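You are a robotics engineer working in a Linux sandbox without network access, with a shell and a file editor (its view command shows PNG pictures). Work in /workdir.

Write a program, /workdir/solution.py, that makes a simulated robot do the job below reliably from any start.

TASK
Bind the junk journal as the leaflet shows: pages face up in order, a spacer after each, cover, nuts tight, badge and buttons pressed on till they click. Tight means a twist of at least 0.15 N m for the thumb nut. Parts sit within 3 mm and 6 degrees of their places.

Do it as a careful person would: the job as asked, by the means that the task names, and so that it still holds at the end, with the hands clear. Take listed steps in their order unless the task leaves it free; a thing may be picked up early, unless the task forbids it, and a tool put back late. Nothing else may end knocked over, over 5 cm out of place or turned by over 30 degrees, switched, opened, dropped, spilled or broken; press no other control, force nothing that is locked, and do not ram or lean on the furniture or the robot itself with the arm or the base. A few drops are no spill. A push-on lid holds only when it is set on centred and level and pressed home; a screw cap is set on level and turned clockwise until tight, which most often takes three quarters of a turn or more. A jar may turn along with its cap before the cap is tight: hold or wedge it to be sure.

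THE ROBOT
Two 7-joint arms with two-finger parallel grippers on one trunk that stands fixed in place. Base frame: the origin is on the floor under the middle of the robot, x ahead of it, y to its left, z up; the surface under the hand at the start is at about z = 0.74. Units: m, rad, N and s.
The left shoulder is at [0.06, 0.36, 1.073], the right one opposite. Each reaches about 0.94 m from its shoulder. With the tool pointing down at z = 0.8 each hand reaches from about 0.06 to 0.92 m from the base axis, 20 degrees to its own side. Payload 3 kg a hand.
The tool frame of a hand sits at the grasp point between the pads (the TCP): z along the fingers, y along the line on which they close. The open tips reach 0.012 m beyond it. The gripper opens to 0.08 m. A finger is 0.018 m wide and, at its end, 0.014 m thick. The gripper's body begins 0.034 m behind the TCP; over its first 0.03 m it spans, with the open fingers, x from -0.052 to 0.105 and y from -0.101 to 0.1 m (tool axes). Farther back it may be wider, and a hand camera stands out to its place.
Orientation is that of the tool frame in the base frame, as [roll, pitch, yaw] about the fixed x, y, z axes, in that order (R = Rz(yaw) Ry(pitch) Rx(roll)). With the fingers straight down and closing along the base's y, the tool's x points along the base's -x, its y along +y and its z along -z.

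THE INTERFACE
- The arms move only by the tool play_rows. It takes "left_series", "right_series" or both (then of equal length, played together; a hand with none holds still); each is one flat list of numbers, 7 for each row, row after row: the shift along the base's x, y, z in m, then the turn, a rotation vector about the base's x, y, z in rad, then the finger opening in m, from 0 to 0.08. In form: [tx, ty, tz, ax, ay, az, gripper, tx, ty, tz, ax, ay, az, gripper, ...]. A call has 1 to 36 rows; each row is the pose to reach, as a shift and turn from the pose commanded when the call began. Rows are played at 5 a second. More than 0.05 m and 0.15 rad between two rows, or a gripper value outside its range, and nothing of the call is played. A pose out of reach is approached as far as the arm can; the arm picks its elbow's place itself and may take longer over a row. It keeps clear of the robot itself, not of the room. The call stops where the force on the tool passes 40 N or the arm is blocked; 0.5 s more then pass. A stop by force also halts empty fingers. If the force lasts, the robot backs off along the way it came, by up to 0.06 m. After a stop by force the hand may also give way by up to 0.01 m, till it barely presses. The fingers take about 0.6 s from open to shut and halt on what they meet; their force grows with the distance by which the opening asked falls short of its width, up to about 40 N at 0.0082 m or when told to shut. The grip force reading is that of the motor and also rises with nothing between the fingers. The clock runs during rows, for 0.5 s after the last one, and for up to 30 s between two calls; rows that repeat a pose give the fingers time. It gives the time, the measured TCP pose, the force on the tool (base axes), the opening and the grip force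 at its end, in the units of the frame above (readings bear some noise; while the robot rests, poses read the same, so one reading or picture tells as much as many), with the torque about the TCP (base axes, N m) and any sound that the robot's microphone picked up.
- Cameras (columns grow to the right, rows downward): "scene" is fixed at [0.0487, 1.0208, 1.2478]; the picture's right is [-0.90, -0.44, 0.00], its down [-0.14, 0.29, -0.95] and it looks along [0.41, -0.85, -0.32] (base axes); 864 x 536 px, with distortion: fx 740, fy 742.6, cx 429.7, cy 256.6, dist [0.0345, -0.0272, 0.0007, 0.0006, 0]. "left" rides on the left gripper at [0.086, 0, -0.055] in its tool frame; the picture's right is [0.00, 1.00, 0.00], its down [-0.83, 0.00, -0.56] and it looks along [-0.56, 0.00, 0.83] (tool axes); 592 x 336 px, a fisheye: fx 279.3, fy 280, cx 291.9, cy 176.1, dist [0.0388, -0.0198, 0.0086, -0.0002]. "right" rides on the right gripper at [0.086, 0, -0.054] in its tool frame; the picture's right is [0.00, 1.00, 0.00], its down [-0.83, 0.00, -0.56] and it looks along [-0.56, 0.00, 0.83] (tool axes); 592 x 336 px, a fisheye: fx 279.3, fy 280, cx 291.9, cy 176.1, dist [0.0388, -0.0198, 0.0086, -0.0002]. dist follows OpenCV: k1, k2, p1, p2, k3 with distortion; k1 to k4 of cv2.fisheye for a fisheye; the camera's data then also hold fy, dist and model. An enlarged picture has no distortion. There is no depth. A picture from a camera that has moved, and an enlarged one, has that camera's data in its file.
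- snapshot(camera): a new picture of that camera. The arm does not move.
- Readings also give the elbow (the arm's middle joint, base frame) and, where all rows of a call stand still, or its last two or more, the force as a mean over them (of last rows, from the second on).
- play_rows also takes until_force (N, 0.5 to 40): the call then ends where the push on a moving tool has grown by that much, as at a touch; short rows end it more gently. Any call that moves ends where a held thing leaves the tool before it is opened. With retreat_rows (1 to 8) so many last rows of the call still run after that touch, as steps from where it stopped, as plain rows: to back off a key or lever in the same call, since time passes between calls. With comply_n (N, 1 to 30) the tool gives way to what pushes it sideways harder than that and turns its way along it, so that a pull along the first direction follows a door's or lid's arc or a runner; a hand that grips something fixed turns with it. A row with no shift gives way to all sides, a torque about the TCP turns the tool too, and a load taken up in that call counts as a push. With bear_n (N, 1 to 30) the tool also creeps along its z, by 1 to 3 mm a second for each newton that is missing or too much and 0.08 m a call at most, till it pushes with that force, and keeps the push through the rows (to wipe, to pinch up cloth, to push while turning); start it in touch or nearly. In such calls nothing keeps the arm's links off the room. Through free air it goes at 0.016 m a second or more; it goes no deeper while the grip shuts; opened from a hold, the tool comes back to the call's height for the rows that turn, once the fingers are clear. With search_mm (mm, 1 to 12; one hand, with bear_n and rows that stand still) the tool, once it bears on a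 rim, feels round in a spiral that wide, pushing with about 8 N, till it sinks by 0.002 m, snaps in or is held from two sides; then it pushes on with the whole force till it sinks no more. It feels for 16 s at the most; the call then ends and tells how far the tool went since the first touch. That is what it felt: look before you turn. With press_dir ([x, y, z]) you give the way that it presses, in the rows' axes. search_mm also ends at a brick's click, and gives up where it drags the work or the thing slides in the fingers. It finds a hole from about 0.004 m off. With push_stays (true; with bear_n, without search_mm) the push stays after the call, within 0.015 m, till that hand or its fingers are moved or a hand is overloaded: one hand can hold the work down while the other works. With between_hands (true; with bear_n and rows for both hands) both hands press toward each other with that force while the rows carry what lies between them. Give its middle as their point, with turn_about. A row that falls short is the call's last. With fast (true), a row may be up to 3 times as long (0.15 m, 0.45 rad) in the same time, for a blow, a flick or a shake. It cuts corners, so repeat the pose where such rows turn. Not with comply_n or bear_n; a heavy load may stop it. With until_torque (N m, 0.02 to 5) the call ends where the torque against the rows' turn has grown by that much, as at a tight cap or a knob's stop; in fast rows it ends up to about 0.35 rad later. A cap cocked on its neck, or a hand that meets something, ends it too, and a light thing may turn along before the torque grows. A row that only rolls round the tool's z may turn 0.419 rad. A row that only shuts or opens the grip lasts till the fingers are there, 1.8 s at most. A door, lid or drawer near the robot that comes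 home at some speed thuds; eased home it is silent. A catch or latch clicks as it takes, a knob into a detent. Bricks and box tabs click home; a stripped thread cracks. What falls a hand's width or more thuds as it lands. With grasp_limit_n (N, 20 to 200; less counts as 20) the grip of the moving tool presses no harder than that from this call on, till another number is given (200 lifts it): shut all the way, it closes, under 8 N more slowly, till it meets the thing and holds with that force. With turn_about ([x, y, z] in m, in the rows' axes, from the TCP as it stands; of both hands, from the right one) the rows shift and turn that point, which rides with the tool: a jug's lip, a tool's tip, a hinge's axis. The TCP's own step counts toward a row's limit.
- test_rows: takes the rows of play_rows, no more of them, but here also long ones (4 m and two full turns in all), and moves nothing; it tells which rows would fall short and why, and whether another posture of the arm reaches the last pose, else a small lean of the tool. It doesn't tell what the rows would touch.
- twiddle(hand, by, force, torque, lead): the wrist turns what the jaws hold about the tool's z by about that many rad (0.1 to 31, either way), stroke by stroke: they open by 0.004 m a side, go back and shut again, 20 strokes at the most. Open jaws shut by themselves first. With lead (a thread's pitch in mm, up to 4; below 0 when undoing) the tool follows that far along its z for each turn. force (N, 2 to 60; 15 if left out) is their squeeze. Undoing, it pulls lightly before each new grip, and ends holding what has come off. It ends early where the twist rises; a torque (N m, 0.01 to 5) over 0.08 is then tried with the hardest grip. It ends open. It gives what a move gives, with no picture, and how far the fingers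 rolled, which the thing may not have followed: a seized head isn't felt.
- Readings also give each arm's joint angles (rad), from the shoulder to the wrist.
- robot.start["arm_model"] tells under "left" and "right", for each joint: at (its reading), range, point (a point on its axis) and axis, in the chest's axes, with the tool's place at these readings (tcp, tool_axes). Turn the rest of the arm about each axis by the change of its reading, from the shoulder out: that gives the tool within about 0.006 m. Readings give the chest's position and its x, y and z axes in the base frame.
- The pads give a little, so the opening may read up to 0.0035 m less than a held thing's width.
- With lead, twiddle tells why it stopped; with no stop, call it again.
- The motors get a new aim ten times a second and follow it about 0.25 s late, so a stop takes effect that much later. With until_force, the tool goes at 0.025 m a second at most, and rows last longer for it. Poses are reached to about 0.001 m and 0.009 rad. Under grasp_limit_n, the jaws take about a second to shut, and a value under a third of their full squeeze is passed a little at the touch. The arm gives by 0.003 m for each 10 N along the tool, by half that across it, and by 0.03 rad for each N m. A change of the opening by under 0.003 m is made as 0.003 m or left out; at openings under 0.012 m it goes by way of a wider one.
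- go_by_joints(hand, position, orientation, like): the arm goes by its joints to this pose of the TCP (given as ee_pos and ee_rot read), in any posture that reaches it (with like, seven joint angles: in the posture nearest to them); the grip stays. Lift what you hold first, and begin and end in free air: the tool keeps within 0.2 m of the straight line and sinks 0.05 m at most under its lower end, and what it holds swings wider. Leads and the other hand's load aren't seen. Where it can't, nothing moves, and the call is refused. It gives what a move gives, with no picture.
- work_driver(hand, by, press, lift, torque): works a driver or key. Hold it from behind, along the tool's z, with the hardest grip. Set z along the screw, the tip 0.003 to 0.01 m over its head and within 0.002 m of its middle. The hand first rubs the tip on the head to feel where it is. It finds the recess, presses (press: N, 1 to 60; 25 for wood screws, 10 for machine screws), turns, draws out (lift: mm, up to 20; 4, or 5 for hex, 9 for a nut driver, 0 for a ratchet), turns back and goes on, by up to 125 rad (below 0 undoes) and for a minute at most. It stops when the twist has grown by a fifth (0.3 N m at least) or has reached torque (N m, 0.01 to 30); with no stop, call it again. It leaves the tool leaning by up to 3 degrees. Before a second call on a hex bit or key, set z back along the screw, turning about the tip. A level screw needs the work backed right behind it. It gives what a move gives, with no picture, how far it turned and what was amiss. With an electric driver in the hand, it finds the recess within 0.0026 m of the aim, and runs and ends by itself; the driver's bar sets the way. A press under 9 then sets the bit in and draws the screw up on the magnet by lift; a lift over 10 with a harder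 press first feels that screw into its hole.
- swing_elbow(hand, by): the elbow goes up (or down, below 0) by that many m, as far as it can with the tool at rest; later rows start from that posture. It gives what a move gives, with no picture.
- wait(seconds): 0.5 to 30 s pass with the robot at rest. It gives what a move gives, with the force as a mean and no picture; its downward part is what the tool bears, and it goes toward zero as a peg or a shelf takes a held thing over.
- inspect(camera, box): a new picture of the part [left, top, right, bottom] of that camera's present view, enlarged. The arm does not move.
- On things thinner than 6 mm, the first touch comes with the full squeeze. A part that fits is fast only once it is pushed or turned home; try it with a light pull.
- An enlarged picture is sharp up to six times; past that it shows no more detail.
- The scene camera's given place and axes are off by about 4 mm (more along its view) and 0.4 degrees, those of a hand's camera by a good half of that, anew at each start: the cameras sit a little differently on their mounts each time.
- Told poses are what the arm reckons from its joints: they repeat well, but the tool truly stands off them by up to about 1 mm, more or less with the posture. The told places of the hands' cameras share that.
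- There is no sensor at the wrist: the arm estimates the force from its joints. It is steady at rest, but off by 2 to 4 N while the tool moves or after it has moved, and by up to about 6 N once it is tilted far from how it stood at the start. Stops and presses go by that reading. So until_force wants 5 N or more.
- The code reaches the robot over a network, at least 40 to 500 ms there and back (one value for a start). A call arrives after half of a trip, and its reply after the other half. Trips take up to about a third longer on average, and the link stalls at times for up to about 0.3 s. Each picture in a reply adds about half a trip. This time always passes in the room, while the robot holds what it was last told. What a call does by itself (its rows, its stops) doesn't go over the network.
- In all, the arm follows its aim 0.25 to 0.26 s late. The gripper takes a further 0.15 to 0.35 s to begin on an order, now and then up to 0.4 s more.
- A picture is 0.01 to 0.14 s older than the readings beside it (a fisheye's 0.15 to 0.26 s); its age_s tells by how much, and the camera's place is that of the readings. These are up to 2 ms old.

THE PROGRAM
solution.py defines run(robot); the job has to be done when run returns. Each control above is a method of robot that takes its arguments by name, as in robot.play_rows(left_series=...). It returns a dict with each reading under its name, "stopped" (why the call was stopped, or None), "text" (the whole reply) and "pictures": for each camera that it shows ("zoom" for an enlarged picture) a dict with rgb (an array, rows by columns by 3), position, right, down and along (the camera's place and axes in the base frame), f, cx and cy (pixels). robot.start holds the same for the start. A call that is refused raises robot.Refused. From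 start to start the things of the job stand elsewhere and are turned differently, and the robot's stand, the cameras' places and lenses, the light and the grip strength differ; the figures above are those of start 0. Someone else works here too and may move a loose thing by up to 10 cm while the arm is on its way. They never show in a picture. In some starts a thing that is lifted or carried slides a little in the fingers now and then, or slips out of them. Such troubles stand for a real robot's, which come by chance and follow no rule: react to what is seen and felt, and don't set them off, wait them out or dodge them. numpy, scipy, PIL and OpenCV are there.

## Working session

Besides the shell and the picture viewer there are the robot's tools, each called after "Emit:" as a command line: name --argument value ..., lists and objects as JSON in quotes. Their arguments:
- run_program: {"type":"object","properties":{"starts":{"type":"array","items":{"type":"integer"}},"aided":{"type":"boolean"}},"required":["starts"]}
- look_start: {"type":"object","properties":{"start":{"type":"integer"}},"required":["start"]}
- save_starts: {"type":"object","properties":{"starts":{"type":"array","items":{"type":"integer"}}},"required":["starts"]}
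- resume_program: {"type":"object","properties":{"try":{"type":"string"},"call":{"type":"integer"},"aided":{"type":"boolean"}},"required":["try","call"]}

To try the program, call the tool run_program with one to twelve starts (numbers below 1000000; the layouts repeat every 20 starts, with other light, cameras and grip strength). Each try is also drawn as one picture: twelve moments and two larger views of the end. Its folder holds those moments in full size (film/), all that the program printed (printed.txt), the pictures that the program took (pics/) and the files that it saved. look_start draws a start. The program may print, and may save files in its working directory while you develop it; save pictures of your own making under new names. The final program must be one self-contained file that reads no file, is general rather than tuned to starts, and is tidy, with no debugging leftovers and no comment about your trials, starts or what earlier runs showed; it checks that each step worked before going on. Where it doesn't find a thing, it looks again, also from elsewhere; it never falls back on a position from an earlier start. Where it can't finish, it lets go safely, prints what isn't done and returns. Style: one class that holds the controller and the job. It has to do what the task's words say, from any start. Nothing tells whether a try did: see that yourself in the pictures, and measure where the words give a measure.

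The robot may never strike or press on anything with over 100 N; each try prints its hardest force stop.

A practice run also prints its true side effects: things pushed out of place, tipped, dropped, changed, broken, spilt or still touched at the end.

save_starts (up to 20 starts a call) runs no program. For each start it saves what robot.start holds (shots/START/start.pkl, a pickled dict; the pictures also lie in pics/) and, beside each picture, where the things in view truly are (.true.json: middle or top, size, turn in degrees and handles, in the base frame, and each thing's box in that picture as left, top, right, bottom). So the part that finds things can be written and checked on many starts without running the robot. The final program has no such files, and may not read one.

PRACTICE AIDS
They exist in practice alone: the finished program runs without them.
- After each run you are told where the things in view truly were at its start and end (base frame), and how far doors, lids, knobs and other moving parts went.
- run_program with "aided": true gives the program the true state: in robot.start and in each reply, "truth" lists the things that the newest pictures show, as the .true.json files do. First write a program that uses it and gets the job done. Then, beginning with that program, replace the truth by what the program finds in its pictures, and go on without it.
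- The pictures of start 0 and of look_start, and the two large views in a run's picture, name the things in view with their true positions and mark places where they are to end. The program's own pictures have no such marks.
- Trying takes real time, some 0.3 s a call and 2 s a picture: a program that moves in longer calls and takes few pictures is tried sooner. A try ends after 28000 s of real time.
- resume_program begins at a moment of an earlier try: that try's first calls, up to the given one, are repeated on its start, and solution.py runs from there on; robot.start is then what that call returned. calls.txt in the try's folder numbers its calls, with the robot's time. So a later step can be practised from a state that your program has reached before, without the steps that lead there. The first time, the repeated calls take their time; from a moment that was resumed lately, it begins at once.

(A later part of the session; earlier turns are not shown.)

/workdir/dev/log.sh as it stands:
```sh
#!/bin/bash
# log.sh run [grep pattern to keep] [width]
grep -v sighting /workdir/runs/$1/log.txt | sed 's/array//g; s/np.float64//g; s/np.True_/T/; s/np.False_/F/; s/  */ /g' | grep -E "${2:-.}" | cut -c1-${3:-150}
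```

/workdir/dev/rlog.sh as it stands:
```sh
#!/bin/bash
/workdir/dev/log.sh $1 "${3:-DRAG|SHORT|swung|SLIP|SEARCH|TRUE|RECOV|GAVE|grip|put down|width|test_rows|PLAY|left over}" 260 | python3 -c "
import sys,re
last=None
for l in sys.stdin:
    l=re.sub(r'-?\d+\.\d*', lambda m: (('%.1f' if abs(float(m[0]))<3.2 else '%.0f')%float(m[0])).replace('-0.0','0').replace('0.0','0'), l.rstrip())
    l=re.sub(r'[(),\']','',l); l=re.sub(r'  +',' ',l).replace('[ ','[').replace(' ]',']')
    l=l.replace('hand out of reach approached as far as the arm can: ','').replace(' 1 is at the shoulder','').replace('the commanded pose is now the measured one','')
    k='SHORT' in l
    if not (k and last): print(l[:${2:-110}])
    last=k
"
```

```bash
cd /workdir; for s in 700 703 706 709 711 714 717 718; do echo "== $s"; dev/rlog.sh 026_start$s 100 "SLIP|RECOV|GAVE|DRAG|HANDOVER|REJECTED" | sed 's/stopped in row.*//; s/None$//' | tr '\n' ';' | cut -c1-1900; echo; done
```

```text
== 700
[105 v14] SLIPPED [-0.1 0.3 101 0 0 0] ;[188 v25] SLIPPED [-37 111 54 0 0 0] ;[226 v30] RECOVERED spacer;[230 v30] SLIPPED [-32 97 55 0 0 0] ;[268 v35] RECOVERED spacer;[320 v39] SLIPPED [-0.4 0.4 102 0 0 0] ;[361 v47] TRUE at [-0.7 -0.4 28] tilt 9 yaw -90 REJECTED;[489 v61] RECOVERED red;[518 v64] SLIPPED [-0.2 -19 48 0 0 0] ;[666 v81] RECOVERED red;[706 v85] SLIPPED [1.0 -19 48 0 0 0] ;[850 v102] RECOVERED red;[890 v106] SLIPPED [-0.3 -18 48 0 0 0] ;[1026 v120] RECOVERED red;[1054 v123] SLIPPED [1.0 -19 48 0 0 0] ;[1234 v145] DRAG [0 -32 0] [-13 -62 25 0 0 1.1];[1330 v154] GAVE UP Unfinishedtoo many searches;[1372 v159] RECOVERED spacer;[1376 v159] SLIPPED [0.6 19 104 0 0 0] ;[1409 v162] SLIPPED [0.8 1.0 101 0 0 0] ;[1593 v193] TRUE at [3 74 7] tilt 177 yaw 92 REJECTED;[1751 v220] DRAG [0 -32 0] [-13 -68 23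 0 0 1.1];[1803 v225] GAVE UP Unfinishedtoo many searches;[1831 v228] SLIPPED [-0.3 -9 106 0 0 0] ;[1913 v238] RECOVERED nut;[2019 v254] SLIPPED [-59 -131 54 0 0 -0.2] ;[2153 v269] RECOVERED badge;[2156 v269] SLIPPED [-63 -103 65 0 0 0] ;[2190 v274] RECOVERED badge;[2233 v278] SLIPPED [-47 -155 53 0 0 0] ;[2270 v283] RECOVERED button;[2274 v283] SLIPPED [-23 -81 76 0 0 0] ;[2344 v292] RECOVERED button;

== 703
[91 v14] SLIPPED [7 32 100 0 0 0] ;[207 v28] RECOVERED blue;[251 v33] SLIPPED [-32 95 64 0 0 0] ;[284 v38] RECOVERED spacer;[289 v38] SLIPPED [-0.4 19 103 0 0 0] ;[413 v57] SLIPPED [21 -85 100 0 0 0] ;[447 v62] RECOVERED red;[506 v71] RECOVERED spacer;[509 v71] SLIPPED [-19 36 101 0 0 0] ;[592 v81] RECOVERED spacer;[596 v81] SLIPPED [0.9 18 103 0 0 0] ;[629 v84] SLIPPED [0.8 0 101 0 0 0] ;[685 v92] TRUE at [-0.5 2.4 61] tilt 50 yaw -90 REJECTED;[704 v95] TRUE at [-0.5 2.4 61] tilt 50 yaw -90 REJECTED;[719 v99] TRUE at [-0.5 2.4 61] tilt 50 yaw -90 REJECTED;[724 v100] TRUE at [-0.5 2.4 61] tilt 50 yaw -90 REJECTED;[760 v106] TRUE at [-0.5 2.4 61] tilt 50 yaw -90 REJECTED;[765 v107] TRUE at [-0.5 2.4 61] tilt 50 yaw -90 REJECTED;[780 v114] TRUE at [-0.5 2.4 61] tilt 50 yaw -90 REJECTED;[892 v128] SLIPPED [-14 -38 104 0 0 -0.1] ;[932 v133] RECOVERED nut;[1019 v142] SLIPPED [0.4 -8 104 0 0 0] ;[1098 v152] RECOVERED badge;[1102 v152] SLIPPED [-0.5 -9 101 0 0 0] ;[1147 v157] HANDOVER right [0.1 8 0.6 -1.3 1.1 1.3] 45;[1229 v162] RECOVERED badge;[1278 v167] SLIPPED [0.1 -9 104 0 0 0] ;[1310 v172] RECOVERED button;[1314 v172] SLIPPED [0.3 -9 100 0 0 0] ;[1349 v177] RECOVERED button;

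== 706
[92 v14] SLIPPED [20 94 87 0 0 0.1] ;[126 v19] RECOVERED blue;[176 v25] SLIPPED [-26 80 77 0 0 0] ;[248 v34] RECOVERED spacer;[253 v34] SLIPPED [-15 47 101 0 0 0] ;[326 v43] RECOVERED spacer;[392 v51] SLIPPED [0.1 0.2 101 0 0 0] ;[441 v59] TRUE at [-0.6 0.4 55] tilt 60 yaw -90 REJECTED;[490 v66] TRUE at [-0.6 -0.6 54] tilt 59 yaw -90 REJECTED;[528 v71] TRUE at [-1.6 1.4 55] tilt 62 yaw -90 REJECTED;[606 v79] RECOVERED red;[656 v87] RECOVERED spacer;[660 v87] SLIPPED [-21 44 101 0 0 0] ;[740 v97] RECOVERED spacer;[744 v97] SLIPPED [-29 8 101 0 0 0] ;[784 v107] TRUE at [-86 -11 25] tilt 25 yaw -89 REJECTED;[819 v114] TRUE at [-16 69 3.1] tilt 180 yaw 95 REJECTED;[875 v124] RECOVERED spacer;[924 v128] SLIPPED [0.2 -0.1 102 0 0 0] ;[964 v136] TRUE at [-1.6 -0.6 60] tilt 48 yaw -94 REJECTED;[1101 v154] SLIPPED [-65 -59 100 0 0 -0.3] ;[1134 v159] RECOVERED nut;[1217 v167] SLIPPED [0.7 -9 104 0 0 0] ;[1339 v182] RECOVERED badge;[1344 v182] SLIPPED [0.2 -9 104 0 0 0] ;[1802 v253] GAVE UP Unfinishedtoo many searches;[1828 v256] SLIPPED [-8 -39 102 0 0 0.1] ;[1871 v261] RECOVERED button;[1875 v261] SLIPPED [-10 -42 101 0 0 0.8] ;[1968 v271] RECOVERED button;

== 709
[92 v14] SLIPPED [0.5 0.1 101 0 0 0] ;[153 v21] SLIPPED [-12 50 101 0 0 0] ;[173 v25] DRAG [-28 16 0] [-18 67 18 0 0 1.6];[255 v34] RECOVERED spacer;[260 v34] SLIPPED [-0.5 19 102 0 0 0] ;[346 v45] RECOVERED spacer;[399 v50] SLIPPED [-0.2 1.6 100 0 0 0] ;[484 v61] RECOVERED red;[508 v64] SLIPPED [0.5 -18 49 0 0 0] ;[670 v85] DRAG [0 -32 0] [23 -67 23 0 0 1.1];[763 v94] GAVE UP Unfinishedtoo many searches;[800 v99] RECOVERED spacer;[804 v99] SLIPPED [-0.3 19 103 0 0 0] ;[833 v102] SLIPPED [0.4 -0.5 102 0 0 0] ;[929 v113] RECOVERED yellow;[978 v119] SLIPPED [-25 1.8 105 0 0 -0.1] ;[993 v123] DRAG [-32 0 0] [-79 -2.3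 43 0 -0.3 0];[1017 v127] DRAG [-16 -28 0] [-76 -2.4 43 0 -0.3 0];[1044 v131] DRAG [-16 28 0] [-75 0.7 43 0 -0.3 0];[1071 v135] DRAG [16 28 0] [-74 3.0 35 0 -0.3 0];[1097 v139] DRAG [16 -28 0] [-76 -2.3 44 0 -0.3 0];[1125 v143] DRAG [-32 0 0] [-76 2.8 44 0 -0.3 0];[1152 v147] DRAG [-16 -28 0] [-74 -2.5 46 0 -0.3 0];[1169 v148] GAVE UP Unfinishedtoo many searches;[1226 v154] SLIPPED [-0.4 -8 102 0 0 0] ;[1240 v158] DRAG [0 -32 0] [-18 -45 31 0.2 -0.2 1.6];[1340 v168] RECOVERED badge;[1345 v168] SLIPPED [0.8 -8 104 0 0 0] ;[1458 v182] RECOVERED badge;[1496 v186] SLIPPED [-75 -85 73 0 0 0.2] ;[1532 v191] RECOVERED button;[1536 v191] SLIPPED [-42 -48 100 0 0 1.0] ;[1615 v201] RECOVERED button;

== 711
[98 v14] SLIPPED [12 97 82 0 0 0] ;[136 v19] RECOVERED blue;[178 v24] SLIPPED [-62 172 53 0 0 0] ;[244 v33] RECOVERED spacer;[248 v33] SLIPPED [-73 81 75 0 0 0] ;[326 v42] RECOVERED spacer;[392 v49] SLIPPED [15 -54 100 0 0 0] ;[509 v63] RECOVERED red;[575 v72] RECOVERED spacer;[579 v72] SLIPPED [-41 71 89 0 0 0] ;[718 v87] RECOVERED spacer;[722 v87] SLIPPED [-63 -45 101 0 0 -0.1] ;[755 v92] RECOVERED spacer;[821 v97] SLIPPED [0 -0.3 102 0 0 0] ;[857 v101] SLIPPED [-28 -89 72 0 0 -0.5] ;[894 v106] RECOVERED nut;[977 v114] SLIPPED [0.1 -9 102 0 0 0] ;[1031 v119] HANDOVER right [-0.1 9 0.3 -1.2 1.2 1.2] 44;[1158 v129] RECOVERED badge;[1162 v129] SLIPPED [0.2 -9 104 0 0 0] ;[1243 v139] RECOVERED badge;[1290 v144] SLIPPED [-27 -14 102 0 0 0.1] ;[1468 v172] RECOVERED button;[1472 v172] SLIPPED [0 -10 104 0 0 0] ;[1552 v182] RECOVERED button;

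== 714
[95 v14] SLIPPED [12 114 68 0 0 -0.1] ;[354 v46] RECOVERED blue;[410 v52] SLIPPED [-20 65 88 0 0 0] ;[527 v66] RECOVERED spacer;[531 v66] SLIPPED [-44 -21 100 0 0 -0.2] ;[640 v80] RECOVERED spacer;[708 v88] SLIPPED [-0.1 0.8 101 0 0 0] ;[998 v123] GAVE UP Unfinishedtoo many searches;[1034 v128] RECOVERED spacer;[1038 v128] SLIPPED [-41 104 54 0 0 0] ;[1072 v133] RECOVERED spacer;[1076 v133] SLIPPED [1.0 20 102 0 0 0] ;[1101 v138] DRAG [-28 16 0] [-25 63 18 0 0 1.6];[1185 v147] RECOVERED spacer;[1236 v152] SLIPPED [7 28 100 0 0 0] ;[1321 v162] RECOVERED yellow;[1372 v168] SLIPPED [0.2 -9 108 0 0 0] ;[1414 v173] HANDOVER right [4 6 -0.5 0.2 2.1 2.1] 22;[1499 v178] RECOVERED nut;[1556 v186] SLIPPED [107 -259 54 0 0 1.3] ;[1687 v201] SLIPPED [-152 -155 58 -0.1 0 -1.0] ;[1857 v221] RECOVERED badge;[1861 v221] SLIPPED [-87 -14 103 0 0 -0.1] ;[2104 v260] RECOVERED badge;[2150 v265] SLIPPED [-83 -34 101 0 0 0] ;[2185 v270] RECOVERED button;[2188 v270] SLIPPED [0 -9 101 0 0 0] ;[2318 v291] DRAG [-16 28 0] [58 -108 26 0 0 0];[2370 v295] HANDOVER right [-0.1 10 0 0 2.2 2.2] 16;[2451 v300] RECOVERED button;

== 717
[110 v14] SLIPPED [18 125 54 0 0 0] ;[286 v32] RECOVERED blue;[344 v37] SLIPPED [-0.4 19 104 0 0 0] ;[396 v43] SLIPPED [31 -88 97 0 0 0] ;[529 v57] RECOVERED red;[590 v63] SLIPPED [-78 148 53 0 0 0] ;[663 v72] RECOVERED spacer;[667 v72] SLIPPED [-42 71 89 0 0 0] ;[788 v87] RECOVERED spacer;[858 v92] SLIPPED [-0.6 -0.2 102 0 0 0] ;[899 v95] SLIPPED [-0.9 -9 108 0 0 0] ;[953 v100] HANDOVER right [-4 6 0.5 0 -2.2 -2.2] 22;[1046 v105] RECOVERED nut;[1141 v113] SLIPPED [0.8 -9 104 0 0 0] ;[1240 v123] RECOVERED badge;[1245 v123] SLIPPED [0.2 -9 102 0 0 0] ;[1538 v153] RECOVERED badge;[1588 v157] SLIPPED [0.1 -8 103 0 0 0] ;[1678 v167] RECOVERED button;[1682 v167] SLIPPED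 [-55 -79 80 0 0 0] ;[1730 v172] HANDOVER right [-0.9 10 0 0 2.2 2.2] 16;[1826 v177] RECOVERED button;

== 718
[91 v14] SLIPPED [11 99 80 0 0 0] ;[124 v19] RECOVERED blue;[170 v25] SLIPPED [-13 49 102 0 0 0] ;[241 v34] RECOVERED spacer;[245 v34] SLIPPED [-0.4 19 103 0 0 0] ;[334 v47] SLIPPED [5 -27 100 0 0 0] ;[410 v57] RECOVERED red;[466 v65] RECOVERED spacer;[469 v65] SLIPPED [-56 132 54 0 0 0] ;[527 v74] RECOVERED spacer;[531 v74] SLIPPED [-0.8 19 103 0 0 0] ;[616 v85] RECOVERED spacer;[675 v90] SLIPPED [0.1 0.7 101 0 0 0] ;[812 v106] SLIPPED [-66 -88 73 0 0 0.4] ;[845 v111] RECOVERED nut;[892 v116] SLIPPED [-100 -37 103 0 0 2.5] ;[1063 v136] RECOVERED badge;[1069 v136] SLIPPED [-0.6 -9 104 0 0 0] ;[1085 v140] TRUE at [-1.2 -8 49] tilt 0 yaw -90 REJECTED;[1223 v160] RECOVERED badge;[1270 v166] SLIPPED [-0.4 -9 103 0 0 0] ;[1344 v176] RECOVERED button;[1348 v176] SLIPPED [-1.3 -9 103 0 0 0] ;[1423 v186] RECOVERED button;
```

```bash
cd /workdir && cat > dev/span.sh <<'E'
#!/bin/bash
# span.sh run from to [width] [exclude]
/workdir/dev/rlog.sh $1 ${4:-150} . | awk -F'[][ ]' "\$2>=$2 && \$2<=$3" | grep -vE "${5:-elbow}"
E
chmod +x dev/span.sh; dev/span.sh 026_start700 100 165; echo; dev/span.sh 026_start709 88 135; echo; dev/span.sh 026_start714 705 1000 130 "elbow|left over|posts" | head -70
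```

```text
[105 v14] SLIPPED [-0.1 0.3 101 0 0 0] None
[111 v15] posts [-0.2 0.2 0 0 0 0] 0.9
[111 v15] seen? blue [-0.1 -0.1 -0.8 0 0 0] 0.4 0.3
[111 v15] ===== blue
[120 v16] SEARCH blue [0 1.0 0] at [-16 -58 9] tilt 158 yaw 90
[120 v17] suspect blue [6 -27 5 0 2.1 -2.3] 0.4 -1.2 True
[120 v18] suspect blue [-14 -2.9 56 -3.1 0 0] 0.7 28 True
[140 v20] scrutinized blue [-16 2.7 55 -3.0 0 0] 173 [0.1 0.6 0.7] -3
[147 v21] suspect blue [0.1 0 19 0.1 0 0] 0.7 38 True
[156 v23] scrutinized blue [0 0.3 19 0 0 0] 1.6 [0.5 0.8 0.7] 107
[156 v23] TRUE at [-16 -58 9] tilt 158 yaw 90 err [16 59 11] 0
[156 v23] ===== spacer

[92 v14] SLIPPED [0.5 0.1 101 0 0 0] None
[97 v15] posts [-0.2 0.4 0 0 0 0] 0.8
[97 v15] seen? blue [-0.3 -0.3 -0.5 0 0 -0.1] 0.4 0.3
[97 v15] ===== blue
[106 v16] SEARCH blue [2.0 0 0] at [23 -66 6] tilt 164 yaw 83
[106 v17] suspect blue [0.1 0.3 20 0.1 0 0] 0.8 37 True
[124 v19] scrutinized blue [-0.2 0.3 18 0 0 0] 0.7 [0.8 0.8 0.7] 103
[124 v19] TRUE at [23 -66 6] tilt 164 yaw 83 err [-24 67 13] 0
[124 v19] ===== spacer
[133 v20] grip [-124 326 27 0 0 0] 14 True 7 33 [0]

[708 v88] SLIPPED [-0.1 0.8 101 0 0 0] None
[713 v89] seen? red [-1.1 -0.3 0 0 -0.1 -0.1] 0.4 0.2
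[713 v89] ===== red
[716 v90] SEARCH red [0 1.0 0] at [0.8 2.6 56] tilt 61 yaw -82
[716 v91] suspect red [2.9 -38 2.7 0.1 -1.6 2.6] 0.5 12 True
[716 v92] suspect red [1.4 7 53 1.1 0 0.1] 0.9 70 True
[734 v94] scrutinized red [1.4 7 54 1.1 0 0.1] 61 [0.9 0.8 0.8] 187
[734 v94] TRUE at [0.8 2.6 56] tilt 61 yaw -82 err [0.6 2.9 -1.9] 61
[734 v94] grip [1.6 -2.5 58 0 0 1.6] 42 False 20 34 [0]
[754 v95] width 42 29
[755 v95] put down [-149 -121 20 -1.0 0.4 2.2] 11
[774 v96] SEARCH red [-150 -120 0] at [-153 -117 7] tilt 6 yaw -48
[774 v97] suspect red [-153 -116 5 0 0 0.7] 0.8 54 True
[784 v99] scrutinized red [-153 -116 2.9 0.1 0.1 0.7] 7 [0.8 1.0 0.9] 211
[784 v99] TRUE at [-153 -117 7] tilt 6 yaw -48 err [-0.3 1.1 -2.8] 7
[784 v99] grip [-152 -117 16 0.1 0.1 0.7] 56 True 1.2 30 [0]
[809 v101] SEARCH red [-153 -116 0] at [-153 -117 7] tilt 6 yaw -48
[809 v102] suspect red [-153 -116 5 0 0 0.7] 0.8 57 True
[819 v104] scrutinized red [-153 -116 2.9 0.1 0 0.7] 6 [0.8 1.0 1.0] 215
[819 v104] TRUE at [-153 -117 7] tilt 6 yaw -48 err [-0.3 1.2 -2.9] 6
[819 v104] grip [-146 -124 17 0.1 0 0.7] 26 False 12 30 [0]
[836 v104] width 25 29
[837 v104] put down [-150 -269 16 0 0 0] 0
[852 v104] swung [1.7 0.3 -2.0 2.3 0 1.6 -0.3] None
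[856 v104] joints right [-0.4 -0.1 0.1 2.3 -0.1 1.6 -0.2] [-0.6 0.2 -0.2 0 0 0] None
[857 v105] SEARCH red [-150 -260 0] at [-150 -259 7] tilt 6 yaw -90
[857 v106] suspect red [-150 -258 5 0 0 0] 0.9 64 True
[867 v108] scrutinized red [-150 -258 3.2 0.1 0 0] 6 [0.5 1.0 0.8] 149
[867 v108] TRUE at [-150 -259 7] tilt 6 yaw -90 err [0.2 0.9 -2.6] 6
[867 v108] grip [-140 -259 16 0.1 0 0] 56 True 5 28 [0]
[889 v110] SEARCH red [-150 -258 0] at [-150 -259 7] tilt 6 yaw -90
[889 v111] suspect red [-150 -258 5 0.1 0 0] 0.9 67 True
[899 v113] scrutinized red [-150 -258 3.1 0.1 0 0] 6 [0.7 1.0 0.9] 184
[899 v113] TRUE at [-150 -259 7] tilt 6 yaw -90 err [0.4 0.9 -2.6] 6
[899 v113] grip [-150 -268 18 0.1 0 0] 26 False 12 28 [0]
[914 v113] width 25 29
[915 v113] put down [-149 -129 16 0 0 0] 0
[926 v114] SEARCH red [-150 -120 0] at [-150 -120 4] tilt 0 yaw -90
[926 v115] suspect red [-149 -120 0.4 0 0 0] 0.9 66 True
[937 v117] scrutinized red [-149 -119 -0.1 0 0 0] 1.1 [0.8 1.0 0.8] 170
[937 v117] TRUE at [-150 -120 4] tilt 0 yaw -90 err [0.2 0.4 -2.8] 0
[937 v117] grip [-149 -119 11 0 0 0] 56 True 0 37 [0]
[959 v119] SEARCH red [-149 -119 0] at [-150 -120 4] tilt 0 yaw -90
[959 v120] suspect red [-149 -120 0.4 0 0 0] 0.9 67 True
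[969 v122] scrutinized red [-149 -119 -0.1 0 0 0] 1.2 [0.8 1.0 0.7] 169
[969 v122] TRUE at [-150 -120 4] tilt 0 yaw -90 err [0.3 0.4 -2.8] 0
[969 v122] grip [-149 -128 16 0 0 0] 26 False 11 37 [0]
[986 v122] width 25 29
[987 v122] put down [-150 -269 15 0 0 0] 0
[998 v123] SEARCH red [-150 -260 0] at [-150 -260 4] tilt 0 yaw -90
[998 v123] GAVE UP Unfinishedtoo many searches
[998 v123] ===== spacer
```

```bash
cd /workdir && dev/span.sh 026_start714 784 812 170 xxx; dev/span.sh 026_start714 867 890 170 xxx;  dev/span.sh 026_start714 937 960 170 xxx; echo; dev/span.sh 026_start703 625 830 140 "elbow|posts|SEARCH"; echo;  dev/span.sh 026_start718 675 770 140 "elbow|posts|SEARCH"
```

```text
[784 v98] elbow right 41 360 [0.6 -0.2 -0.6 2.8 0.1 0.7 0.7]
[784 v99] scrutinized red [-153 -116 2.9 0.1 0.1 0.7] 7 [0.8 1.0 0.9] 211
[784 v99] TRUE at [-153 -117 7] tilt 6 yaw -48 err [-0.3 1.1 -2.8] 7
[784 v99] grip [-152 -117 16 0.1 0.1 0.7] 56 True 1.2 30 [0]
[790 v99] elbow right 27 495 [0.7 -0.1 -0.6 2.3 0 1.6 0.1]
[795 v100] elbow right 52 344 [1.0 0.1 -0.8 2.9 0.7 0.3 -1.2]
[803 v100] left over 1.7
[809 v100] elbow right 31 493 [0.8 -0.2 -0.6 2.3 0 1.6 0.1]
[809 v101] SEARCH red [-153 -116 0] at [-153 -117 7] tilt 6 yaw -48
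[809 v102] suspect red [-153 -116 5 0 0 0.7] 0.8 57 True
[867 v107] elbow right 6 390 [-0.5 -0.1 0.1 2.7 0.2 0.8 0.3]
[867 v108] scrutinized red [-150 -258 3.2 0.1 0 0] 6 [0.5 1.0 0.8] 149
[867 v108] TRUE at [-150 -259 7] tilt 6 yaw -90 err [0.2 0.9 -2.6] 6
[867 v108] grip [-140 -259 16 0.1 0 0] 56 True 5 28 [0]
[873 v108] elbow right 12 494 [-0.2 -0.1 0.3 2.3 0.1 1.6 0]
[876 v109] elbow right 11 360 [-0.3 0.1 0.1 2.8 0.4 0.2 -0.7]
[884 v109] left over 1.8
[889 v109] elbow right 5 503 [-0.4 -0.1 0.2 2.3 -0.1 1.6 -0.2]
[889 v110] SEARCH red [-150 -258 0] at [-150 -259 7] tilt 6 yaw -90
[889 v111] suspect red [-150 -258 5 0.1 0 0] 0.9 67 True
[937 v116] elbow right 8 364 [0.2 -0.2 -0.2 2.8 0.3 0.7 0.6]
[937 v117] scrutinized red [-149 -119 -0.1 0 0 0] 1.1 [0.8 1.0 0.8] 170
[937 v117] TRUE at [-150 -120 4] tilt 0 yaw -90 err [0.2 0.4 -2.8] 0
[937 v117] grip [-149 -119 11 0 0 0] 56 True 0 37 [0]
[943 v117] elbow right 8 495 [0.3 -0.1 -0.2 2.3 0 1.6 0.1]
[946 v118] elbow right 8 329 [0.3 0.1 -0.1 2.9 0.1 0.1 0]
[955 v118] left over 1.5
[959 v118] elbow right 9 496 [0.3 -0.1 -0.2 2.3 0 1.6 0.1]
[959 v119] SEARCH red [-149 -119 0] at [-150 -120 4] tilt 0 yaw -90
[959 v120] suspect red [-149 -120 0.4 0 0 0] 0.9 67 True

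[629 v84] SLIPPED [0.8 0 101 0 0 0] None
[635 v85] seen? yellow [0.4 -0.5 0.2 0 -0.1 0.3] 0.4 0.2
[635 v85] ===== yellow
[644 v87] suspect yellow [-0.6 6 54 0.8 0 0] 0.7 47 True
[660 v89] scrutinized yellow [-0.2 7 60 0.9 0 0] 52 [0.8 0.7 0.6] 106
[660 v89] TRUE at [-1.5 2.4 61] tilt 50 yaw -90 err [1.2 4 -0.3] 52
[660 v89] grip [-0.3 -3.1 66 0 0 1.6] 52 False 17 59 [0]
[679 v90] left over 3.1
[685 v92] suspect yellow [7 -1.4 15 -0.2 0 0] 0.7 33 True
[685 v92] TRUE at [-0.5 2.4 61] tilt 50 yaw -90 REJECTED
[685 v93] suspect yellow [-8 15 62 -3.1 0 0] 0.7 35 True
[704 v95] scrutinized yellow [-0.8 12 57 -1.9 0 0] 112 [0.5 0.6 0.6] 21
[704 v95] TRUE at [-0.5 2.4 61] tilt 50 yaw -90 REJECTED
[709 v96] suspect yellow [-7 -28 4 1.5 0 0] 0.7 8 False
[709 v97] suspect yellow [11 16 52 -3.1 0 -0.1] 0.7 30 True
[719 v99] scrutinized yellow [7 14 55 0 -2.5 -1.9] 108 [0.6 0.5 0.5] 2.8
[719 v99] TRUE at [-0.5 2.4 61] tilt 50 yaw -90 REJECTED
[724 v100] suspect yellow [-20 -1.6 11 -3.1 0 0] 0.7 32 True
[724 v100] TRUE at [-0.5 2.4 61] tilt 50 yaw -90 REJECTED
[724 v101] suspect yellow [-142 151 -3.2 -0.1 -0.2 -3.1] 0.5 12 True
[746 v103] scrutinized yellow [-136 151 -15 0 0 3.1] 0.7 [0.3 0.5 0.4] -26
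[752 v104] suspect yellow [9 15 59 0 0 3.1] 0.7 34 True
[760 v106] scrutinized yellow [24 2.1 -5 0 2.5 1.9] 107 [0.4 0.6 0.5] -11
[760 v106] TRUE at [-0.5 2.4 61] tilt 50 yaw -90 REJECTED
[765 v107] suspect yellow [12 -1.2 9 0 0 0] 0.7 29 True
[765 v107] TRUE at [-0.5 2.4 61] tilt 50 yaw -90 REJECTED
[765 v108] suspect yellow [-20 -31 5 1.4 0 0] 0.6 4 True
[774 v110] scrutinized yellow [-18 -29 7 1.5 -0.1 0] 84 [0.4 0.6 0.3] -10
[780 v111] suspect yellow [2.7 -41 6 0 -2.7 -1.6] 0.5 17 False
[780 v112] suspect yellow [4 -33 3.2 0 2.4 2.0] 0.5 9 False
[780 v113] suspect yellow [-0.3 -33 5 0 2.3 2.1] 0.6 4 False
[780 v114] suspect yellow [15 -2.5 0.8 3.0 0 0] 0.6 23 True
[780 v114] TRUE at [-0.5 2.4 61] tilt 50 yaw -90 REJECTED
[787 v116] suspect yellow [-1.6 6 53 0.8 0 0] 0.8 50 True
[801 v118] scrutinized yellow [0 7 58 0.9 0 0] 51 [0.7 0.8 0.6] 138
[801 v118] TRUE at [-0.5 2.4 61] tilt 50 yaw -90 err [0.4 3 -1.6] 51
[801 v118] grip [-0.1 -6 61 0.4 0 0] 26 False 28 73 [0]
[817 v118] left over 5
[821 v120] suspect yellow [-0.3 0.1 37 0 0 0] 0.9 68 True

[675 v90] SLIPPED [0.1 0.7 101 0 0 0] None
[681 v91] seen? yellow [-0.9 1.4 -0.2 0 0.1 0.1] 0.5 0.3
[681 v91] ===== yellow
[690 v93] suspect yellow [0.8 7 54 0.9 0 0] 0.8 52 True
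[707 v95] scrutinized yellow [0.2 7 57 0.9 0 0] 51 [0.8 0.7 0.8] 152
[707 v95] TRUE at [-1.2 2.6 61] tilt 50 yaw -90 err [1.4 3 -3.0] 51
[707 v95] grip [0.2 -3.0 64 0 0 1.6] 52 False 17 25 [0]
[726 v96] left over 7
[732 v98] suspect yellow [-0.2 7 55 0.8 0 0] 0.7 44 True
[750 v100] scrutinized yellow [-0.4 7 58 0.9 0 0] 50 [0.8 0.7 0.4] 103
[750 v100] TRUE at [-1.2 2.6 61] tilt 50 yaw -90 err [0.8 3 -2.5] 50
[750 v100] grip [-0.4 -6 61 0.4 0 0] 26 False 27 42 [0]
[766 v100] left over 8
[769 v102] suspect yellow [-0.6 0.9 36 0 0 0] 0.9 63 True
```

```bash
cd /workdir && for r in runs/01[689]_* runs/022_* runs/025_*; do [ -f $r/log.txt ] && awk -v r=$(basename $r) '/=====/{name=$4} /SLIPPED/{print r, name, $0}' $r/log.txt; done | sed 's/  */ /g; s/(.* hand): the held thing left the tool.*//' | cut -c1-130; echo; dev/span.sh 026_start706 1344 1810 110 "elbow|posts|joints|swung" | grep -E "SEARCH|TRUE|grip|scrutinized|put|width|left over" | head -40
```

```text
016_start119 red [208 v26] SLIPPED [ 11.92 -41.36 110.5 0. -0. 0.03] stopped in row 5 
016_start119 button [1730 v149] SLIPPED [ -58.62 -130.23 110.6 -0. 0. 0.35] stopped in row 6 
018_start201 blue [91 v14] SLIPPED [ 0.64 0.22 90.3 0.02 0. 0. ] None
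018_start207 button [1378 v110] SLIPPED [ -8.06 -187.6 110.6 0. -0.01 0.48] stopped in row 10 
018_start218 blue [83 v13] SLIPPED [ 8.18 76.63 109.1 -0.01 -0. -0.03] stopped in row 7 
019_start300 blue [91 v13] SLIPPED [ 6.55 38.29 108.6 0.09 0.29 0.53]
019_start300 spacer [144 v20] SLIPPED [-1.17 18.7 94.4 0.09 0. 0.13]
019_start300 red [212 v29] SLIPPED [-0.1 -0.8 91.1 -1.18 0.29 0.12]
019_start300 spacer [268 v36] SLIPPED [ -0.37 19.2 111.3 0.49 -0.23 0.3 ]
019_start300 spacer [432 v62] SLIPPED [-53.35 106.57 109.6 0.09 0.29 0.01]
019_start300 green [479 v67] SLIPPED [ 8.25 106.88 109.2 0.21 0. -0.8 ]
019_start300 spacer [621 v87] SLIPPED [-14.73 51.02 111.2 0.09 0.57 0.19]
019_start300 purple [674 v92] SLIPPED [ 13.44 -76.4 109.1 -0.21 -0.29 1.32]
019_start300 spacer [756 v107] SLIPPED [-24.84 40.33 111.6 -0.21 -0.11 0.13]
019_start300 nut [884 v126] SLIPPED [ 26.98 27.01 115. -0.09 0.11 14.33]
019_start300 nut [940 v133] SLIPPED [-28.12 35.98 116.9 0.32 0.63 -13.3 ]
019_start302 blue [96 v13] SLIPPED [ 5.28 37.22 109.1 0.21 0. 0.9 ]
019_start302 spacer [217 v24] SLIPPED [ -0.6 18.61 110.4 0.03 -0.23 0.27]
019_start302 red [370 v40] SLIPPED [ -0.67 -0.44 109.5 -0.21 -0.06 -0.3 ]
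019_start302 spacer [424 v46] SLIPPED [-35.66 78.27 111.2 0.32 -0.29 -0.03]
019_start302 yellow [473 v51] SLIPPED [ -0.58 -0.29 107.8 -0.21 0.23 -0.15]
019_start302 spacer [556 v60] SLIPPED [-41.45 70.87 110.6 0.21 0.23 -0.26]
019_start302 green [605 v65] SLIPPED [ 15.98 38.03 108.4 -0.09 0.17 0.27]
019_start302 spacer [708 v77] SLIPPED [ 0.5 18.91 93.5 0.49 -0.52 0.38]
019_start302 purple [809 v89] SLIPPED [-1.07 0.76 93.1 0.61 0. 0.17]
019_start302 spacer [867 v97] SLIPPED [ 0.8 19.11 94. 0.38 -0.29 -0.03]
019_start302 cover [922 v102] SLIPPED [ 7.89 -74.94 108.4 -0.32 0.29 1.38]
019_start302 nut [969 v108] SLIPPED [-31.26 22.08 113.9 -0.03 -0.4 -0.01]
019_start302 nut [1002 v112] SLIPPED [ 41.14 19.44 102.2 0.21 0.4 -0.06]
019_start302 nut [1046 v119] SLIPPED [-42.06 18.08 115.4 -0.15 0.29 -0.12]
019_start302 badge [1118 v127] SLIPPED [ 0.02 -8.84 112.3 -0.32 -0.11 0.23]
019_start302 button [1151 v132] SLIPPED [ 46.72 -11.67 110.5 -0.26 0. -49.51]
019_start302 button [1179 v135] SLIPPED [-96.93 66.71 110.3 0.09 -0.23 60.68]
019_start302 button [1209 v138] SLIPPED [ 18.53 -3.75 111. -0.03 0.23 -42.92]
019_start302 button [1348 v154] SLIPPED [-125.86 21.73 111. 0.38 0. 28.25]
019_start302 button [1379 v157] SLIPPED [-71.27 -1.9 110.7 -0.09 0.17 36.16]
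019_start306 blue [86 v13] SLIPPED [ 0.38 -0.01 109.6 -0.09 0.23 -0.26]
019_start306 spacer [130 v19] SLIPPED [-69.18 189.39 110.7 -0.09 -0.29 0.16]
019_start306 red [222 v32] SLIPPED [ -0.46 -0.16 108.7 0.09 -0.11 0.06]
019_start306 spacer [271 v38] SLIPPED [ -0.07 19.49 112. -0.09 -0.11 0.21]
019_start306 yellow [315 v43] SLIPPED [ -1.22 -0.11 108.5 0.02 0.11 0.16]
019_start306 spacer [392 v56] SLIPPED [ 0.33 19.39 93.9 -0.09 0.23 -0.19]
019_start306 green [438 v61] SLIPPED [ 7.79 37.57 109.7 -0.21 0.17 -0.77]
019_start306 spacer [632 v83] SLIPPED [-90.8 -88.11 110.7 0.09 0.11 -0.12]
019_start306 purple [726 v95] SLIPPED [ 0.94 0.54 91.5 0.89 0.17 0.47]
019_start306 spacer [772 v101] SLIPPED [-23.26 -8.54 110.5 -0.02 0. -0.06]
019_start306 cover [818 v106] SLIPPED [ -0.26 -0.16 109.6 -0.32 0. -0.23]
019_start306 nut [866 v113] SLIPPED [-31.47 -36.24 113.1 0.38 0.11 42.58]
019_start306 nut [902 v118] SLIPPED [-60.58 -37.93 111.8 0.09 1.6 64.06]
019_start306 nut [931 v122] SLIPPED [-42.25 19.56 99. 0.21 -0.29 0.06]
019_start306 badge [1012 v131] SLIPPED [ 0.04 -9.16 112.4 0.02 0.17 -0.12]
019_start306 button [1048 v137] SLIPPED [ 47.54 -11.48 110.3 -0.38 -0.23 -49.51]
019_start306 button [1081 v142] SLIPPED [-46.96 -10.73 111.5 -0.09 -0.11 50.08]
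019_start308 blue [111 v13] SLIPPED [ 9.02 75.54 109.11 -0.09 -0. 2.24]
019_start308 spacer [410 v40] SLIPPED [-56.41 154.81 110.41 0.03 -0.23 -0.18]
019_start308 red [516 v52] SLIPPED [ -0.48 -0.55 108.7 0.38 -0.23 -0.03]
019_start308 spacer [684 v67] SLIPPED [-33.99 13.11 110.6 -0.44 0.23 0.5 ]
019_start308 yellow [746 v72] SLIPPED [ -0.44 -0.57 109.11 0.03 0.29 0.12]
019_start308 green [1068 v105] SLIPPED [ 0.26 -0.77 91.71 0.49 -0.11 0.4 ]
019_start308 spacer [1250 v122] SLIPPED [-83.81 -60.44 111.6 -0.49 -0.11 -0.66]
019_start308 purple [1361 v133] SLIPPED [ 12.25 -116.74 109.7 -0.09 -0.23 2.96]
019_start308 spacer [1456 v144] SLIPPED [ -0.4 18.45 111.3 0.21 0.11 -0.14]
019_start308 nut [1593 v163] SLIPPED [ 41.8 19.4 115.9 0.21 -0.11 -0.03]
019_start308 nut [1673 v175] SLIPPED [-42.2 18.6 116.1 0.21 0.17 -0.31]
019_start308 badge [1724 v180] SLIPPED [-120.02 -48.28 111.2 0.09 -0.11 102.08]
019_start308 badge [1764 v183] SLIPPED [-49.15 -26.2 111.5 -0.09 0.23 43.07]
019_start308 badge [1803 v186] SLIPPED [-49.87 -8.9 110.4 -0.03 0.17 28.06]
019_start308 button [1848 v191] SLIPPED [ 47.24 -11.9 111.1 -0.09 0. -49.87]
019_start308 button [1891 v196] SLIPPED [-98.1 22.34 111.5 -0.09 0.29 6.17]
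019_start311 blue [107 v13] SLIPPED [ 0.18 -0.29 109.2 0.21 0. 0.25]
019_start311 spacer [160 v19] SLIPPED [-13.76 53.2 111.1 -0.21 -0.11 0.25]
019_start311 red [259 v31] SLIPPED [ -0.66 -0.58 108.1 -0.21 -0.29 -0.03]
019_start311 spacer [467 v52] SLIPPED [ 0.27 19.51 110.9 -0.21 -0.11 0.08]
019_start311 yellow [520 v57] SLIPPED [ 0.58 0.21 109. 0.02 -0.17 -0.28]
019_start311 spacer [716 v83] SLIPPED [ 0.47 18.51 110.6 0.09 0. -0.16]
019_start311 green [771 v88] SLIPPED [ 20.66 157.32 109.5 -0.09 -0.23 1.4 ]
019_start311 spacer [842 v95] SLIPPED [ 0.47 19.01 109.9 0.09 -0.17 -0.16]
019_start311 purple [901 v100] SLIPPED [ 28.42 -155.09 109.4 -0.09 0.23 -4.04]
019_start311 spacer [999 v111] SLIPPED [-31.18 83.18 111.1 0.09 0.11 0.01]
019_start311 cover [1058 v116] SLIPPED [ 0.15 -1.18 109.4 -0.21 0.11 0.08]
019_start311 nut [1145 v127] SLIPPED [-41.72 19.09 98.7 0.32 -0.57 0.55]
019_start315 blue [86 v13] SLIPPED [ 11.72 74.09 110.21 0.09 0.29 -2.06]
019_start315 spacer [130 v19] SLIPPED [-27.78 87.16 110.51 0.09 0.17 -0.17]
019_start315 red [210 v31] SLIPPED [ 0.65 -0.28 108.91 -0.09 0.23 -0.14]
019_start315 spacer [261 v37] SLIPPED [ -0.44 18.18 110.71 0.21 0.11 -0.34]
019_start315 spacer [516 v72] SLIPPED [-53.3 106.65 110.11 0.09 0.29 0.12]
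019_start315 green [559 v77] SLIPPED [ 12.58 155.39 109.21 0.32 -0.11 -0.46]
019_start315 spacer [620 v85] SLIPPED [ -0.84 18.68 110.91 -0.32 0.23 0.35]
019_start315 purple [666 v90] SLIPPED [ 10.14 -77.17 109.31 0.09 0. 2.28]
019_start315 spacer [784 v102] SLIPPED [ 0.73 19.92 109.81 -0.09 -0.11 -0.08]
019_start315 nut [890 v121] SLIPPED [ 42.53 19.27 116.61 -0.09 0.11 -0.25]
019_start315 nut [930 v129] SLIPPED [-42.07 18.47 116.31 0.21 0. -0.02]
019_start315 badge [1001 v139] SLIPPED [-0.24 -9.19 51.31 0.38 1.09 -0.02]
019_start315 button [1035 v144] SLIPPED [ 47.17 -12.23 110.31 -0.09 0.11 -49.76]
019_start315 button [1069 v149] SLIPPED [-77.84 -10.18 111.31 0.02 -0.11 28.35]
022_start500 nut [905 v94] SLIPPED [-75.86 -67.47 97.4 -0. -0. -0.36] stopped in row 5 
022_start501 yellow [297 v39] SLIPPED [ 0.03 0.27 101.1 0.01 0. -0. ] stopped in row 10 
022_start501 badge [1307 v117] SLIPPED [-56.21 -80.85 88.6 0. 0.01 -0.12] stopped in row 5 
022_start501 badge [1393 v127] SLIPPED [ -7.84 -25.55 102.6 -0.01 0. -0.04] stopped in row 9 
022_start507 yellow [260 v37] SLIPPED [ 0.28 -1.67 100.8 0. -0.01 -0. ] stopped in row 8 
022_start510 nut [613 v80] SLIPPED [ -30.6 -160.39 56.7 0. -0. 0. ] stopped in row 6 
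025_start616 green [370 v46] SLIPPED [ 15.29 150.42 52.7 0. 0. 0.06] stopped in row 7 
025_start626 spacer [334 v42] SLIPPED [-93. 171.85 53.3 -0. 0. 0. ] stopped in row 4 
025_start626 green [441 v55] SLIPPED [ 18.32 101.42 79.2 0.01 -0. -0.02] stopped in row 9 

[1349 v183] SEARCH badge [0 -9 0] at [2.4 -9 49] tilt 0 yaw -90
[1360 v186] scrutinized badge [-12 -20 33 0 -2.1 2.3] 86 [0.7 0.4 0.5] -7
[1375 v189] scrutinized badge [37 -27 28 -1.7 0 0] 96 [0.7 0.5 0.7] -5
[1388 v192] scrutinized badge [-34 -6 16 -1.8 0.6 2.0] 87 [0.6 0.5 0.5] -11
[1402 v195] scrutinized badge [-54 -14 40 -1.8 0.4 1.9] 86 [0.4 0.5 0.5] -3.2
[1415 v198] scrutinized badge [27 -19 23 -1.8 0.6 1.7] 92 [0.5 0.5 0.5] 5
[1437 v201] scrutinized badge [59 8 27 -0.2 -0.5 1.3] 29 [0.5 0.5 0.5] -10
[1450 v204] scrutinized badge [54 116 27 1.9 0 0] 109 [0.5 0.3 0.2] -34
[1464 v207] scrutinized badge [38 115 34 1.9 -0.1 0.1] 112 [0.4 0.3 0.2] -44
[1477 v210] scrutinized badge [60 116 29 0.1 -2.6 1.8] 111 [0.5 0.3 0.2] -41
[1491 v213] scrutinized badge [61 110 19 0 -1.8 -2.6] 70 [0.5 0.4 0.1] -27
[1504 v216] scrutinized badge [69 -2.0 24 -1.4 -1.4 1.1] 102 [0.6 0.5 0.6] -4
[1518 v219] scrutinized badge [27 -12 45 -0.5 1.6 0.5] 91 [0.5 0.5 0.7] 7
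[1533 v222] scrutinized badge [53 -19 23 -0.5 1.1 1.0] 62 [0.4 0.5 0.4] -20
[1538 v223] SEARCH badge [50 0 0] at [2.4 -9 49] tilt 0 yaw -90
[1550 v226] scrutinized badge [2.6 -8 44 0 0 0] 1.1 [0.8 0.8 0.8] 78
[1550 v226] TRUE at [2.4 -9 49] tilt 0 yaw -90 err [0.2 1.0 -0.7] 0
[1550 v226] grip [2.8 -9 60 0.1 0.3 -0.3] 30 False 39 76 [0]
[1566 v227] left over 0.3
[1568 v227] width 29 27
[1570 v227] put down [-141 -29 16 0.5 0 -3.0] 0
[1591 v228] SEARCH badge [-140 -30 0] at [-140 -29 4] tilt 0 yaw 113
[1600 v231] scrutinized badge [-141 -28 0 -0.1 0 -2.7] 6 [0.8 0.8 0.9] 92
[1600 v231] TRUE at [-140 -29 4] tilt 0 yaw 113 err [-0.7 0.2 -0.1] 6
[1600 v231] grip [-139 -27 14 0 0.1 0.1] 30 False 7 64 [0]
[1617 v232] left over -0.5
[1619 v232] width 29 27
[1620 v232] put down [-171 -111 14 0 0 2.8] 0
[1642 v233] SEARCH badge [-170 -110 0] at [-170 -110 4] tilt 0 yaw -88
[1654 v236] scrutinized badge [-170 -109 0.4 0 0.1 0] 9 [0.9 0.8 0.9] 97
[1654 v236] TRUE at [-170 -110 4] tilt 0 yaw -88 err [-0.2 0.8 0.2] 9
[1654 v236] grip [-168 -109 14 0 0.1 0] 31 F 7 147 [0]
[1670 v237] left over 0.7
[1672 v237] width 29 27
[1674 v237] put down [-150 -30 15 0 0 0] 0
[1684 v238] SEARCH badge [-150 -30 0] at [-150 -30 4] tilt 0 yaw -90
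[1694 v241] scrutinized badge [-150 -29 0.1 0 0.1 0] 7 [0.9 0.7 0.9] 91
[1694 v241] TRUE at [-150 -30 4] tilt 0 yaw -90 err [-0.2 0.2 0] 7
[1694 v241] grip [-149 -31 14 0 0.1 -0.2] 31 False 7 88 [0]
[1710 v242] left over -0.2
```

```bash
cd /workdir && dev/span.sh 026_start709 600 765 130 "elbow|posts|joints|swung|suspect"; echo;  dev/span.sh 026_start700 1130 1335 130 "elbow|posts|joints|swung|suspect"; echo;  dev/span.sh 026_start700 1409 1805 130 "elbow|posts|joints|swung|suspect"
```

```text
[603 v77] scrutinized red [23 -68 11 -2.9 0.2 0] 163 [0.8 1.0 0.7] 185
[603 v77] TRUE at [0.2 0.6 28] tilt 8 yaw -90 err [23 -68 -18] 163
[603 v77] grip [-26 -65 25 0.3 0.3 -0.1] 56 False 82 43 [0]
[618 v77] left over 6
[622 v78] SEARCH red [23 -67 0] at [1.2 0.6 28] tilt 9 yaw -90
[637 v81] scrutinized red [23 -68 11 -2.9 0.2 0] 164 [0.8 1.0 1.0] 216
[637 v81] TRUE at [1.2 0.6 28] tilt 9 yaw -90 err [22 -68 -18] 164
[637 v81] grip [73 -76 25 0.3 0.3 -0.1] 56 False 92 43 [0]
[650 v81] left over 7
[654 v82] SEARCH red [23 -67 0] at [1.2 0.6 28] tilt 9 yaw -90
[670 v85] scrutinized red [23 -67 11 -2.9 0.2 0] 164 [0.7 1.0 1.0] 200
[670 v85] TRUE at [1.2 0.6 28] tilt 9 yaw -90 err [22 -68 -18] 164
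[670 v85] DRAG [0 -32 0] [23 -67 23 0 0 1.1]
[689 v86] SEARCH red [23 -67 0] at [1.2 0.6 28] tilt 9 yaw -90
[706 v89] scrutinized red [23 -74 9 -2.9 0 0] 167 [0.9 0.9 0.7] 184
[706 v89] TRUE at [1.2 0.6 28] tilt 9 yaw -90 err [22 -74 -20] 167
[706 v89] test_rows right hand would fall short: row 11 12 13 14 row 11: joint 7 at its end; short by 0 m and 1.2 rad; another pos
[706 v89] grip [74 -76 23 0.2 0.6 0.1] 56 False 52 48 [1]
[722 v89] left over 7
[726 v90] SEARCH red [23 -73 0] at [1.2 0.6 28] tilt 9 yaw -90
[745 v93] scrutinized red [22 -74 10 -2.9 0 0] 166 [0.7 1.0 1.0] 196
[745 v93] TRUE at [1.2 0.6 28] tilt 9 yaw -90 err [21 -74 -19] 166
[745 v93] grip [-28 -76 21 0.2 0 0] 56 False 70 48 [0]
[759 v93] left over 7
[763 v94] SEARCH red [22 -73 0] at [1.2 0.6 28] tilt 9 yaw -90
[763 v94] GAVE UP Unfinishedtoo many searches
[763 v94] ===== spacer

[1136 v133] left over 8
[1141 v134] SEARCH red [-13 -62 0] at [-0.7 -0.4 28] tilt 8 yaw -90
[1159 v137] scrutinized red [-13 -62 13 -2.8 0 0] 159 [0.7 1.0 1.0] 199
[1159 v137] TRUE at [-0.7 -0.4 28] tilt 8 yaw -90 err [-12 -62 -16] 159
[1159 v137] grip [-22 -66 28 0.4 0.3 0.1] 56 False 64 49 [0]
[1175 v137] left over 8
[1180 v138] SEARCH red [-13 -62 0] at [-0.7 -0.4 28] tilt 8 yaw -90
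[1197 v141] scrutinized red [-13 -63 13 -2.8 0 0] 158 [0.7 1.0 1.0] 193
[1197 v141] TRUE at [-0.7 -0.4 28] tilt 8 yaw -90 err [-12 -62 -16] 158
[1197 v141] grip [-3.2 -66 26 0.4 0 0] 56 False 94 50 [0]
[1213 v141] left over 8
[1218 v142] SEARCH red [-13 -62 0] at [-0.7 -0.4 28] tilt 8 yaw -90
[1234 v145] scrutinized red [-13 -63 13 -2.8 0 0] 159 [0.6 0.9 1.0] 180
[1234 v145] TRUE at [-0.7 -0.4 28] tilt 8 yaw -90 err [-12 -62 -16] 159
[1234 v145] DRAG [0 -32 0] [-13 -62 25 0 0 1.1]
[1255 v146] SEARCH red [-13 -62 0] at [-0.7 -0.4 28] tilt 8 yaw -90
[1272 v149] scrutinized red [-13 -68 11 -2.9 0 0] 164 [0.7 1.0 0.9] 205
[1272 v149] TRUE at [-0.7 -0.4 28] tilt 8 yaw -90 err [-12 -68 -18] 164
[1272 v149] grip [-21 -71 25 0.3 0.6 0.1] 56 False 62 46 [0]
[1287 v149] left over 6
[1291 v150] SEARCH red [-13 -68 0] at [-0.7 -0.4 28] tilt 8 yaw -90
[1309 v153] scrutinized red [-13 -68 11 -2.9 0 0] 164 [0.7 1.0 1.0] 200
[1309 v153] TRUE at [-0.7 -0.4 28] tilt 8 yaw -90 err [-12 -68 -18] 164
[1309 v153] grip [36 -71 24 0.3 -0.3 -0.1] 56 False 76 46 [0]
[1325 v153] left over 7
[1330 v154] SEARCH red [-13 -68 0] at [-0.7 -0.4 28] tilt 8 yaw -90
[1330 v154] GAVE UP Unfinishedtoo many searches
[1330 v154] ===== spacer

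[1409 v162] SLIPPED [0.8 1.0 101 0 0 0] None
[1415 v163] seen? yellow [-0.2 -0.1 -0.1 0 0 -0.1] 0.3 0.1
[1415 v163] ===== yellow
[1425 v164] SEARCH yellow [1.0 1.0 0] at [3 74 7] tilt 177 yaw 92
[1444 v170] scrutinized yellow [-0.4 22 10 0 2.3 2.1] 96 [0.3 0.5 0.6] -1.7
[1468 v174] scrutinized yellow [-13 -68 10 -2.9 0 0] 165 [1.0 1.0 1.0] 251
[1468 v174] TRUE at [3 74 7] tilt 177 yaw 92 err [-16 -142 2.7] 165
[1468 v174] grip [-21 -71 25 0.3 0.6 0.1] 56 False 65 46 [0]
[1488 v175] left over 6
[1492 v176] SEARCH yellow [-13 -68 0] at [3 74 7] tilt 177 yaw 92
[1509 v179] scrutinized yellow [-13 -68 11 -2.9 0 0] 164 [0.8 0.9 0.9] 200
[1509 v179] TRUE at [3 74 7] tilt 177 yaw 92 err [-16 -142 3] 164
[1509 v179] grip [37 -71 24 0.3 -0.3 -0.1] 56 False 74 46 [0]
[1526 v179] left over 7
[1531 v180] SEARCH yellow [-13 -68 0] at [3 74 7] tilt 177 yaw 92
[1549 v183] scrutinized yellow [-13 -68 11 -2.9 0 0] 165 [0.6 0.6 1.0] 151
[1567 v188] scrutinized yellow [-41 -68 11 0 -3.1 -0.4] 164 [0.3 0.5 0.6] 22
[1593 v193] scrutinized yellow [5 74 11 3.1 0.1 -0.1] 177 [0.7 0.4 1.0] 113
[1593 v193] TRUE at [3 74 7] tilt 177 yaw 92 REJECTED
[1612 v199] scrutinized yellow [2.8 54 -13 -1.2 0 0.1] 69 [0.1 0.4 0.3] -26
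[1623 v202] SEARCH yellow [50 0 0] at [3 74 7] tilt 177 yaw 92
[1640 v206] scrutinized yellow [20 19 10 -3.0 0 0] 171 [0.4 0.5 0.5] 12
[1667 v212] scrutinized yellow [-13 -68 10 -2.9 0 0] 165 [0.7 1.0 1.0] 209
[1667 v212] TRUE at [3 74 7] tilt 177 yaw 92 err [-16 -142 2.2] 165
[1667 v212] grip [-64 -71 24 0.3 -0.5 -0.1] 56 False 89 46 [0]
[1682 v212] left over 1.4
[1684 v212] width 0 26
[1697 v213] SEARCH yellow [-13 -68 0] at [3 74 7] tilt 177 yaw 92
[1712 v216] scrutinized yellow [-13 -68 11 -2.9 0 0] 164 [0.8 1.0 1.0] 238
[1712 v216] TRUE at [3 74 7] tilt 177 yaw 92 err [-16 -142 2.8] 164
[1712 v216] grip [-2.7 -71 22 0.3 0 0] 56 False 113 46 [0]
[1731 v216] left over 7
[1736 v217] SEARCH yellow [-13 -68 0] at [3 74 7] tilt 177 yaw 92
[1751 v220] scrutinized yellow [-13 -68 11 -2.9 0 0] 164 [0.7 1.0 1.0] 212
[1751 v220] TRUE at [3 74 7] tilt 177 yaw 92 err [-16 -142 2.7] 164
[1751 v220] DRAG [0 -32 0] [-13 -68 23 0 0 1.1]
[1772 v221] SEARCH yellow [-13 -68 0] at [3 74 7] tilt 177 yaw 92
[1786 v224] scrutinized yellow [-12 -74 10 -2.9 0 0] 167 [0.7 1.0 1.0] 207
[1786 v224] TRUE at [3 74 7] tilt 177 yaw 92 err [-16 -147 2.0] 167
[1786 v224] grip [-12 -76 21 0.2 0 0] 56 False 62 43 [0]
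[1798 v224] left over 16
[1803 v225] SEARCH yellow [-12 -73 0] at [3 74 7] tilt 177 yaw 92
[1803 v225] GAVE UP Unfinishedtoo many searches
[1803 v225] ===== nut
```

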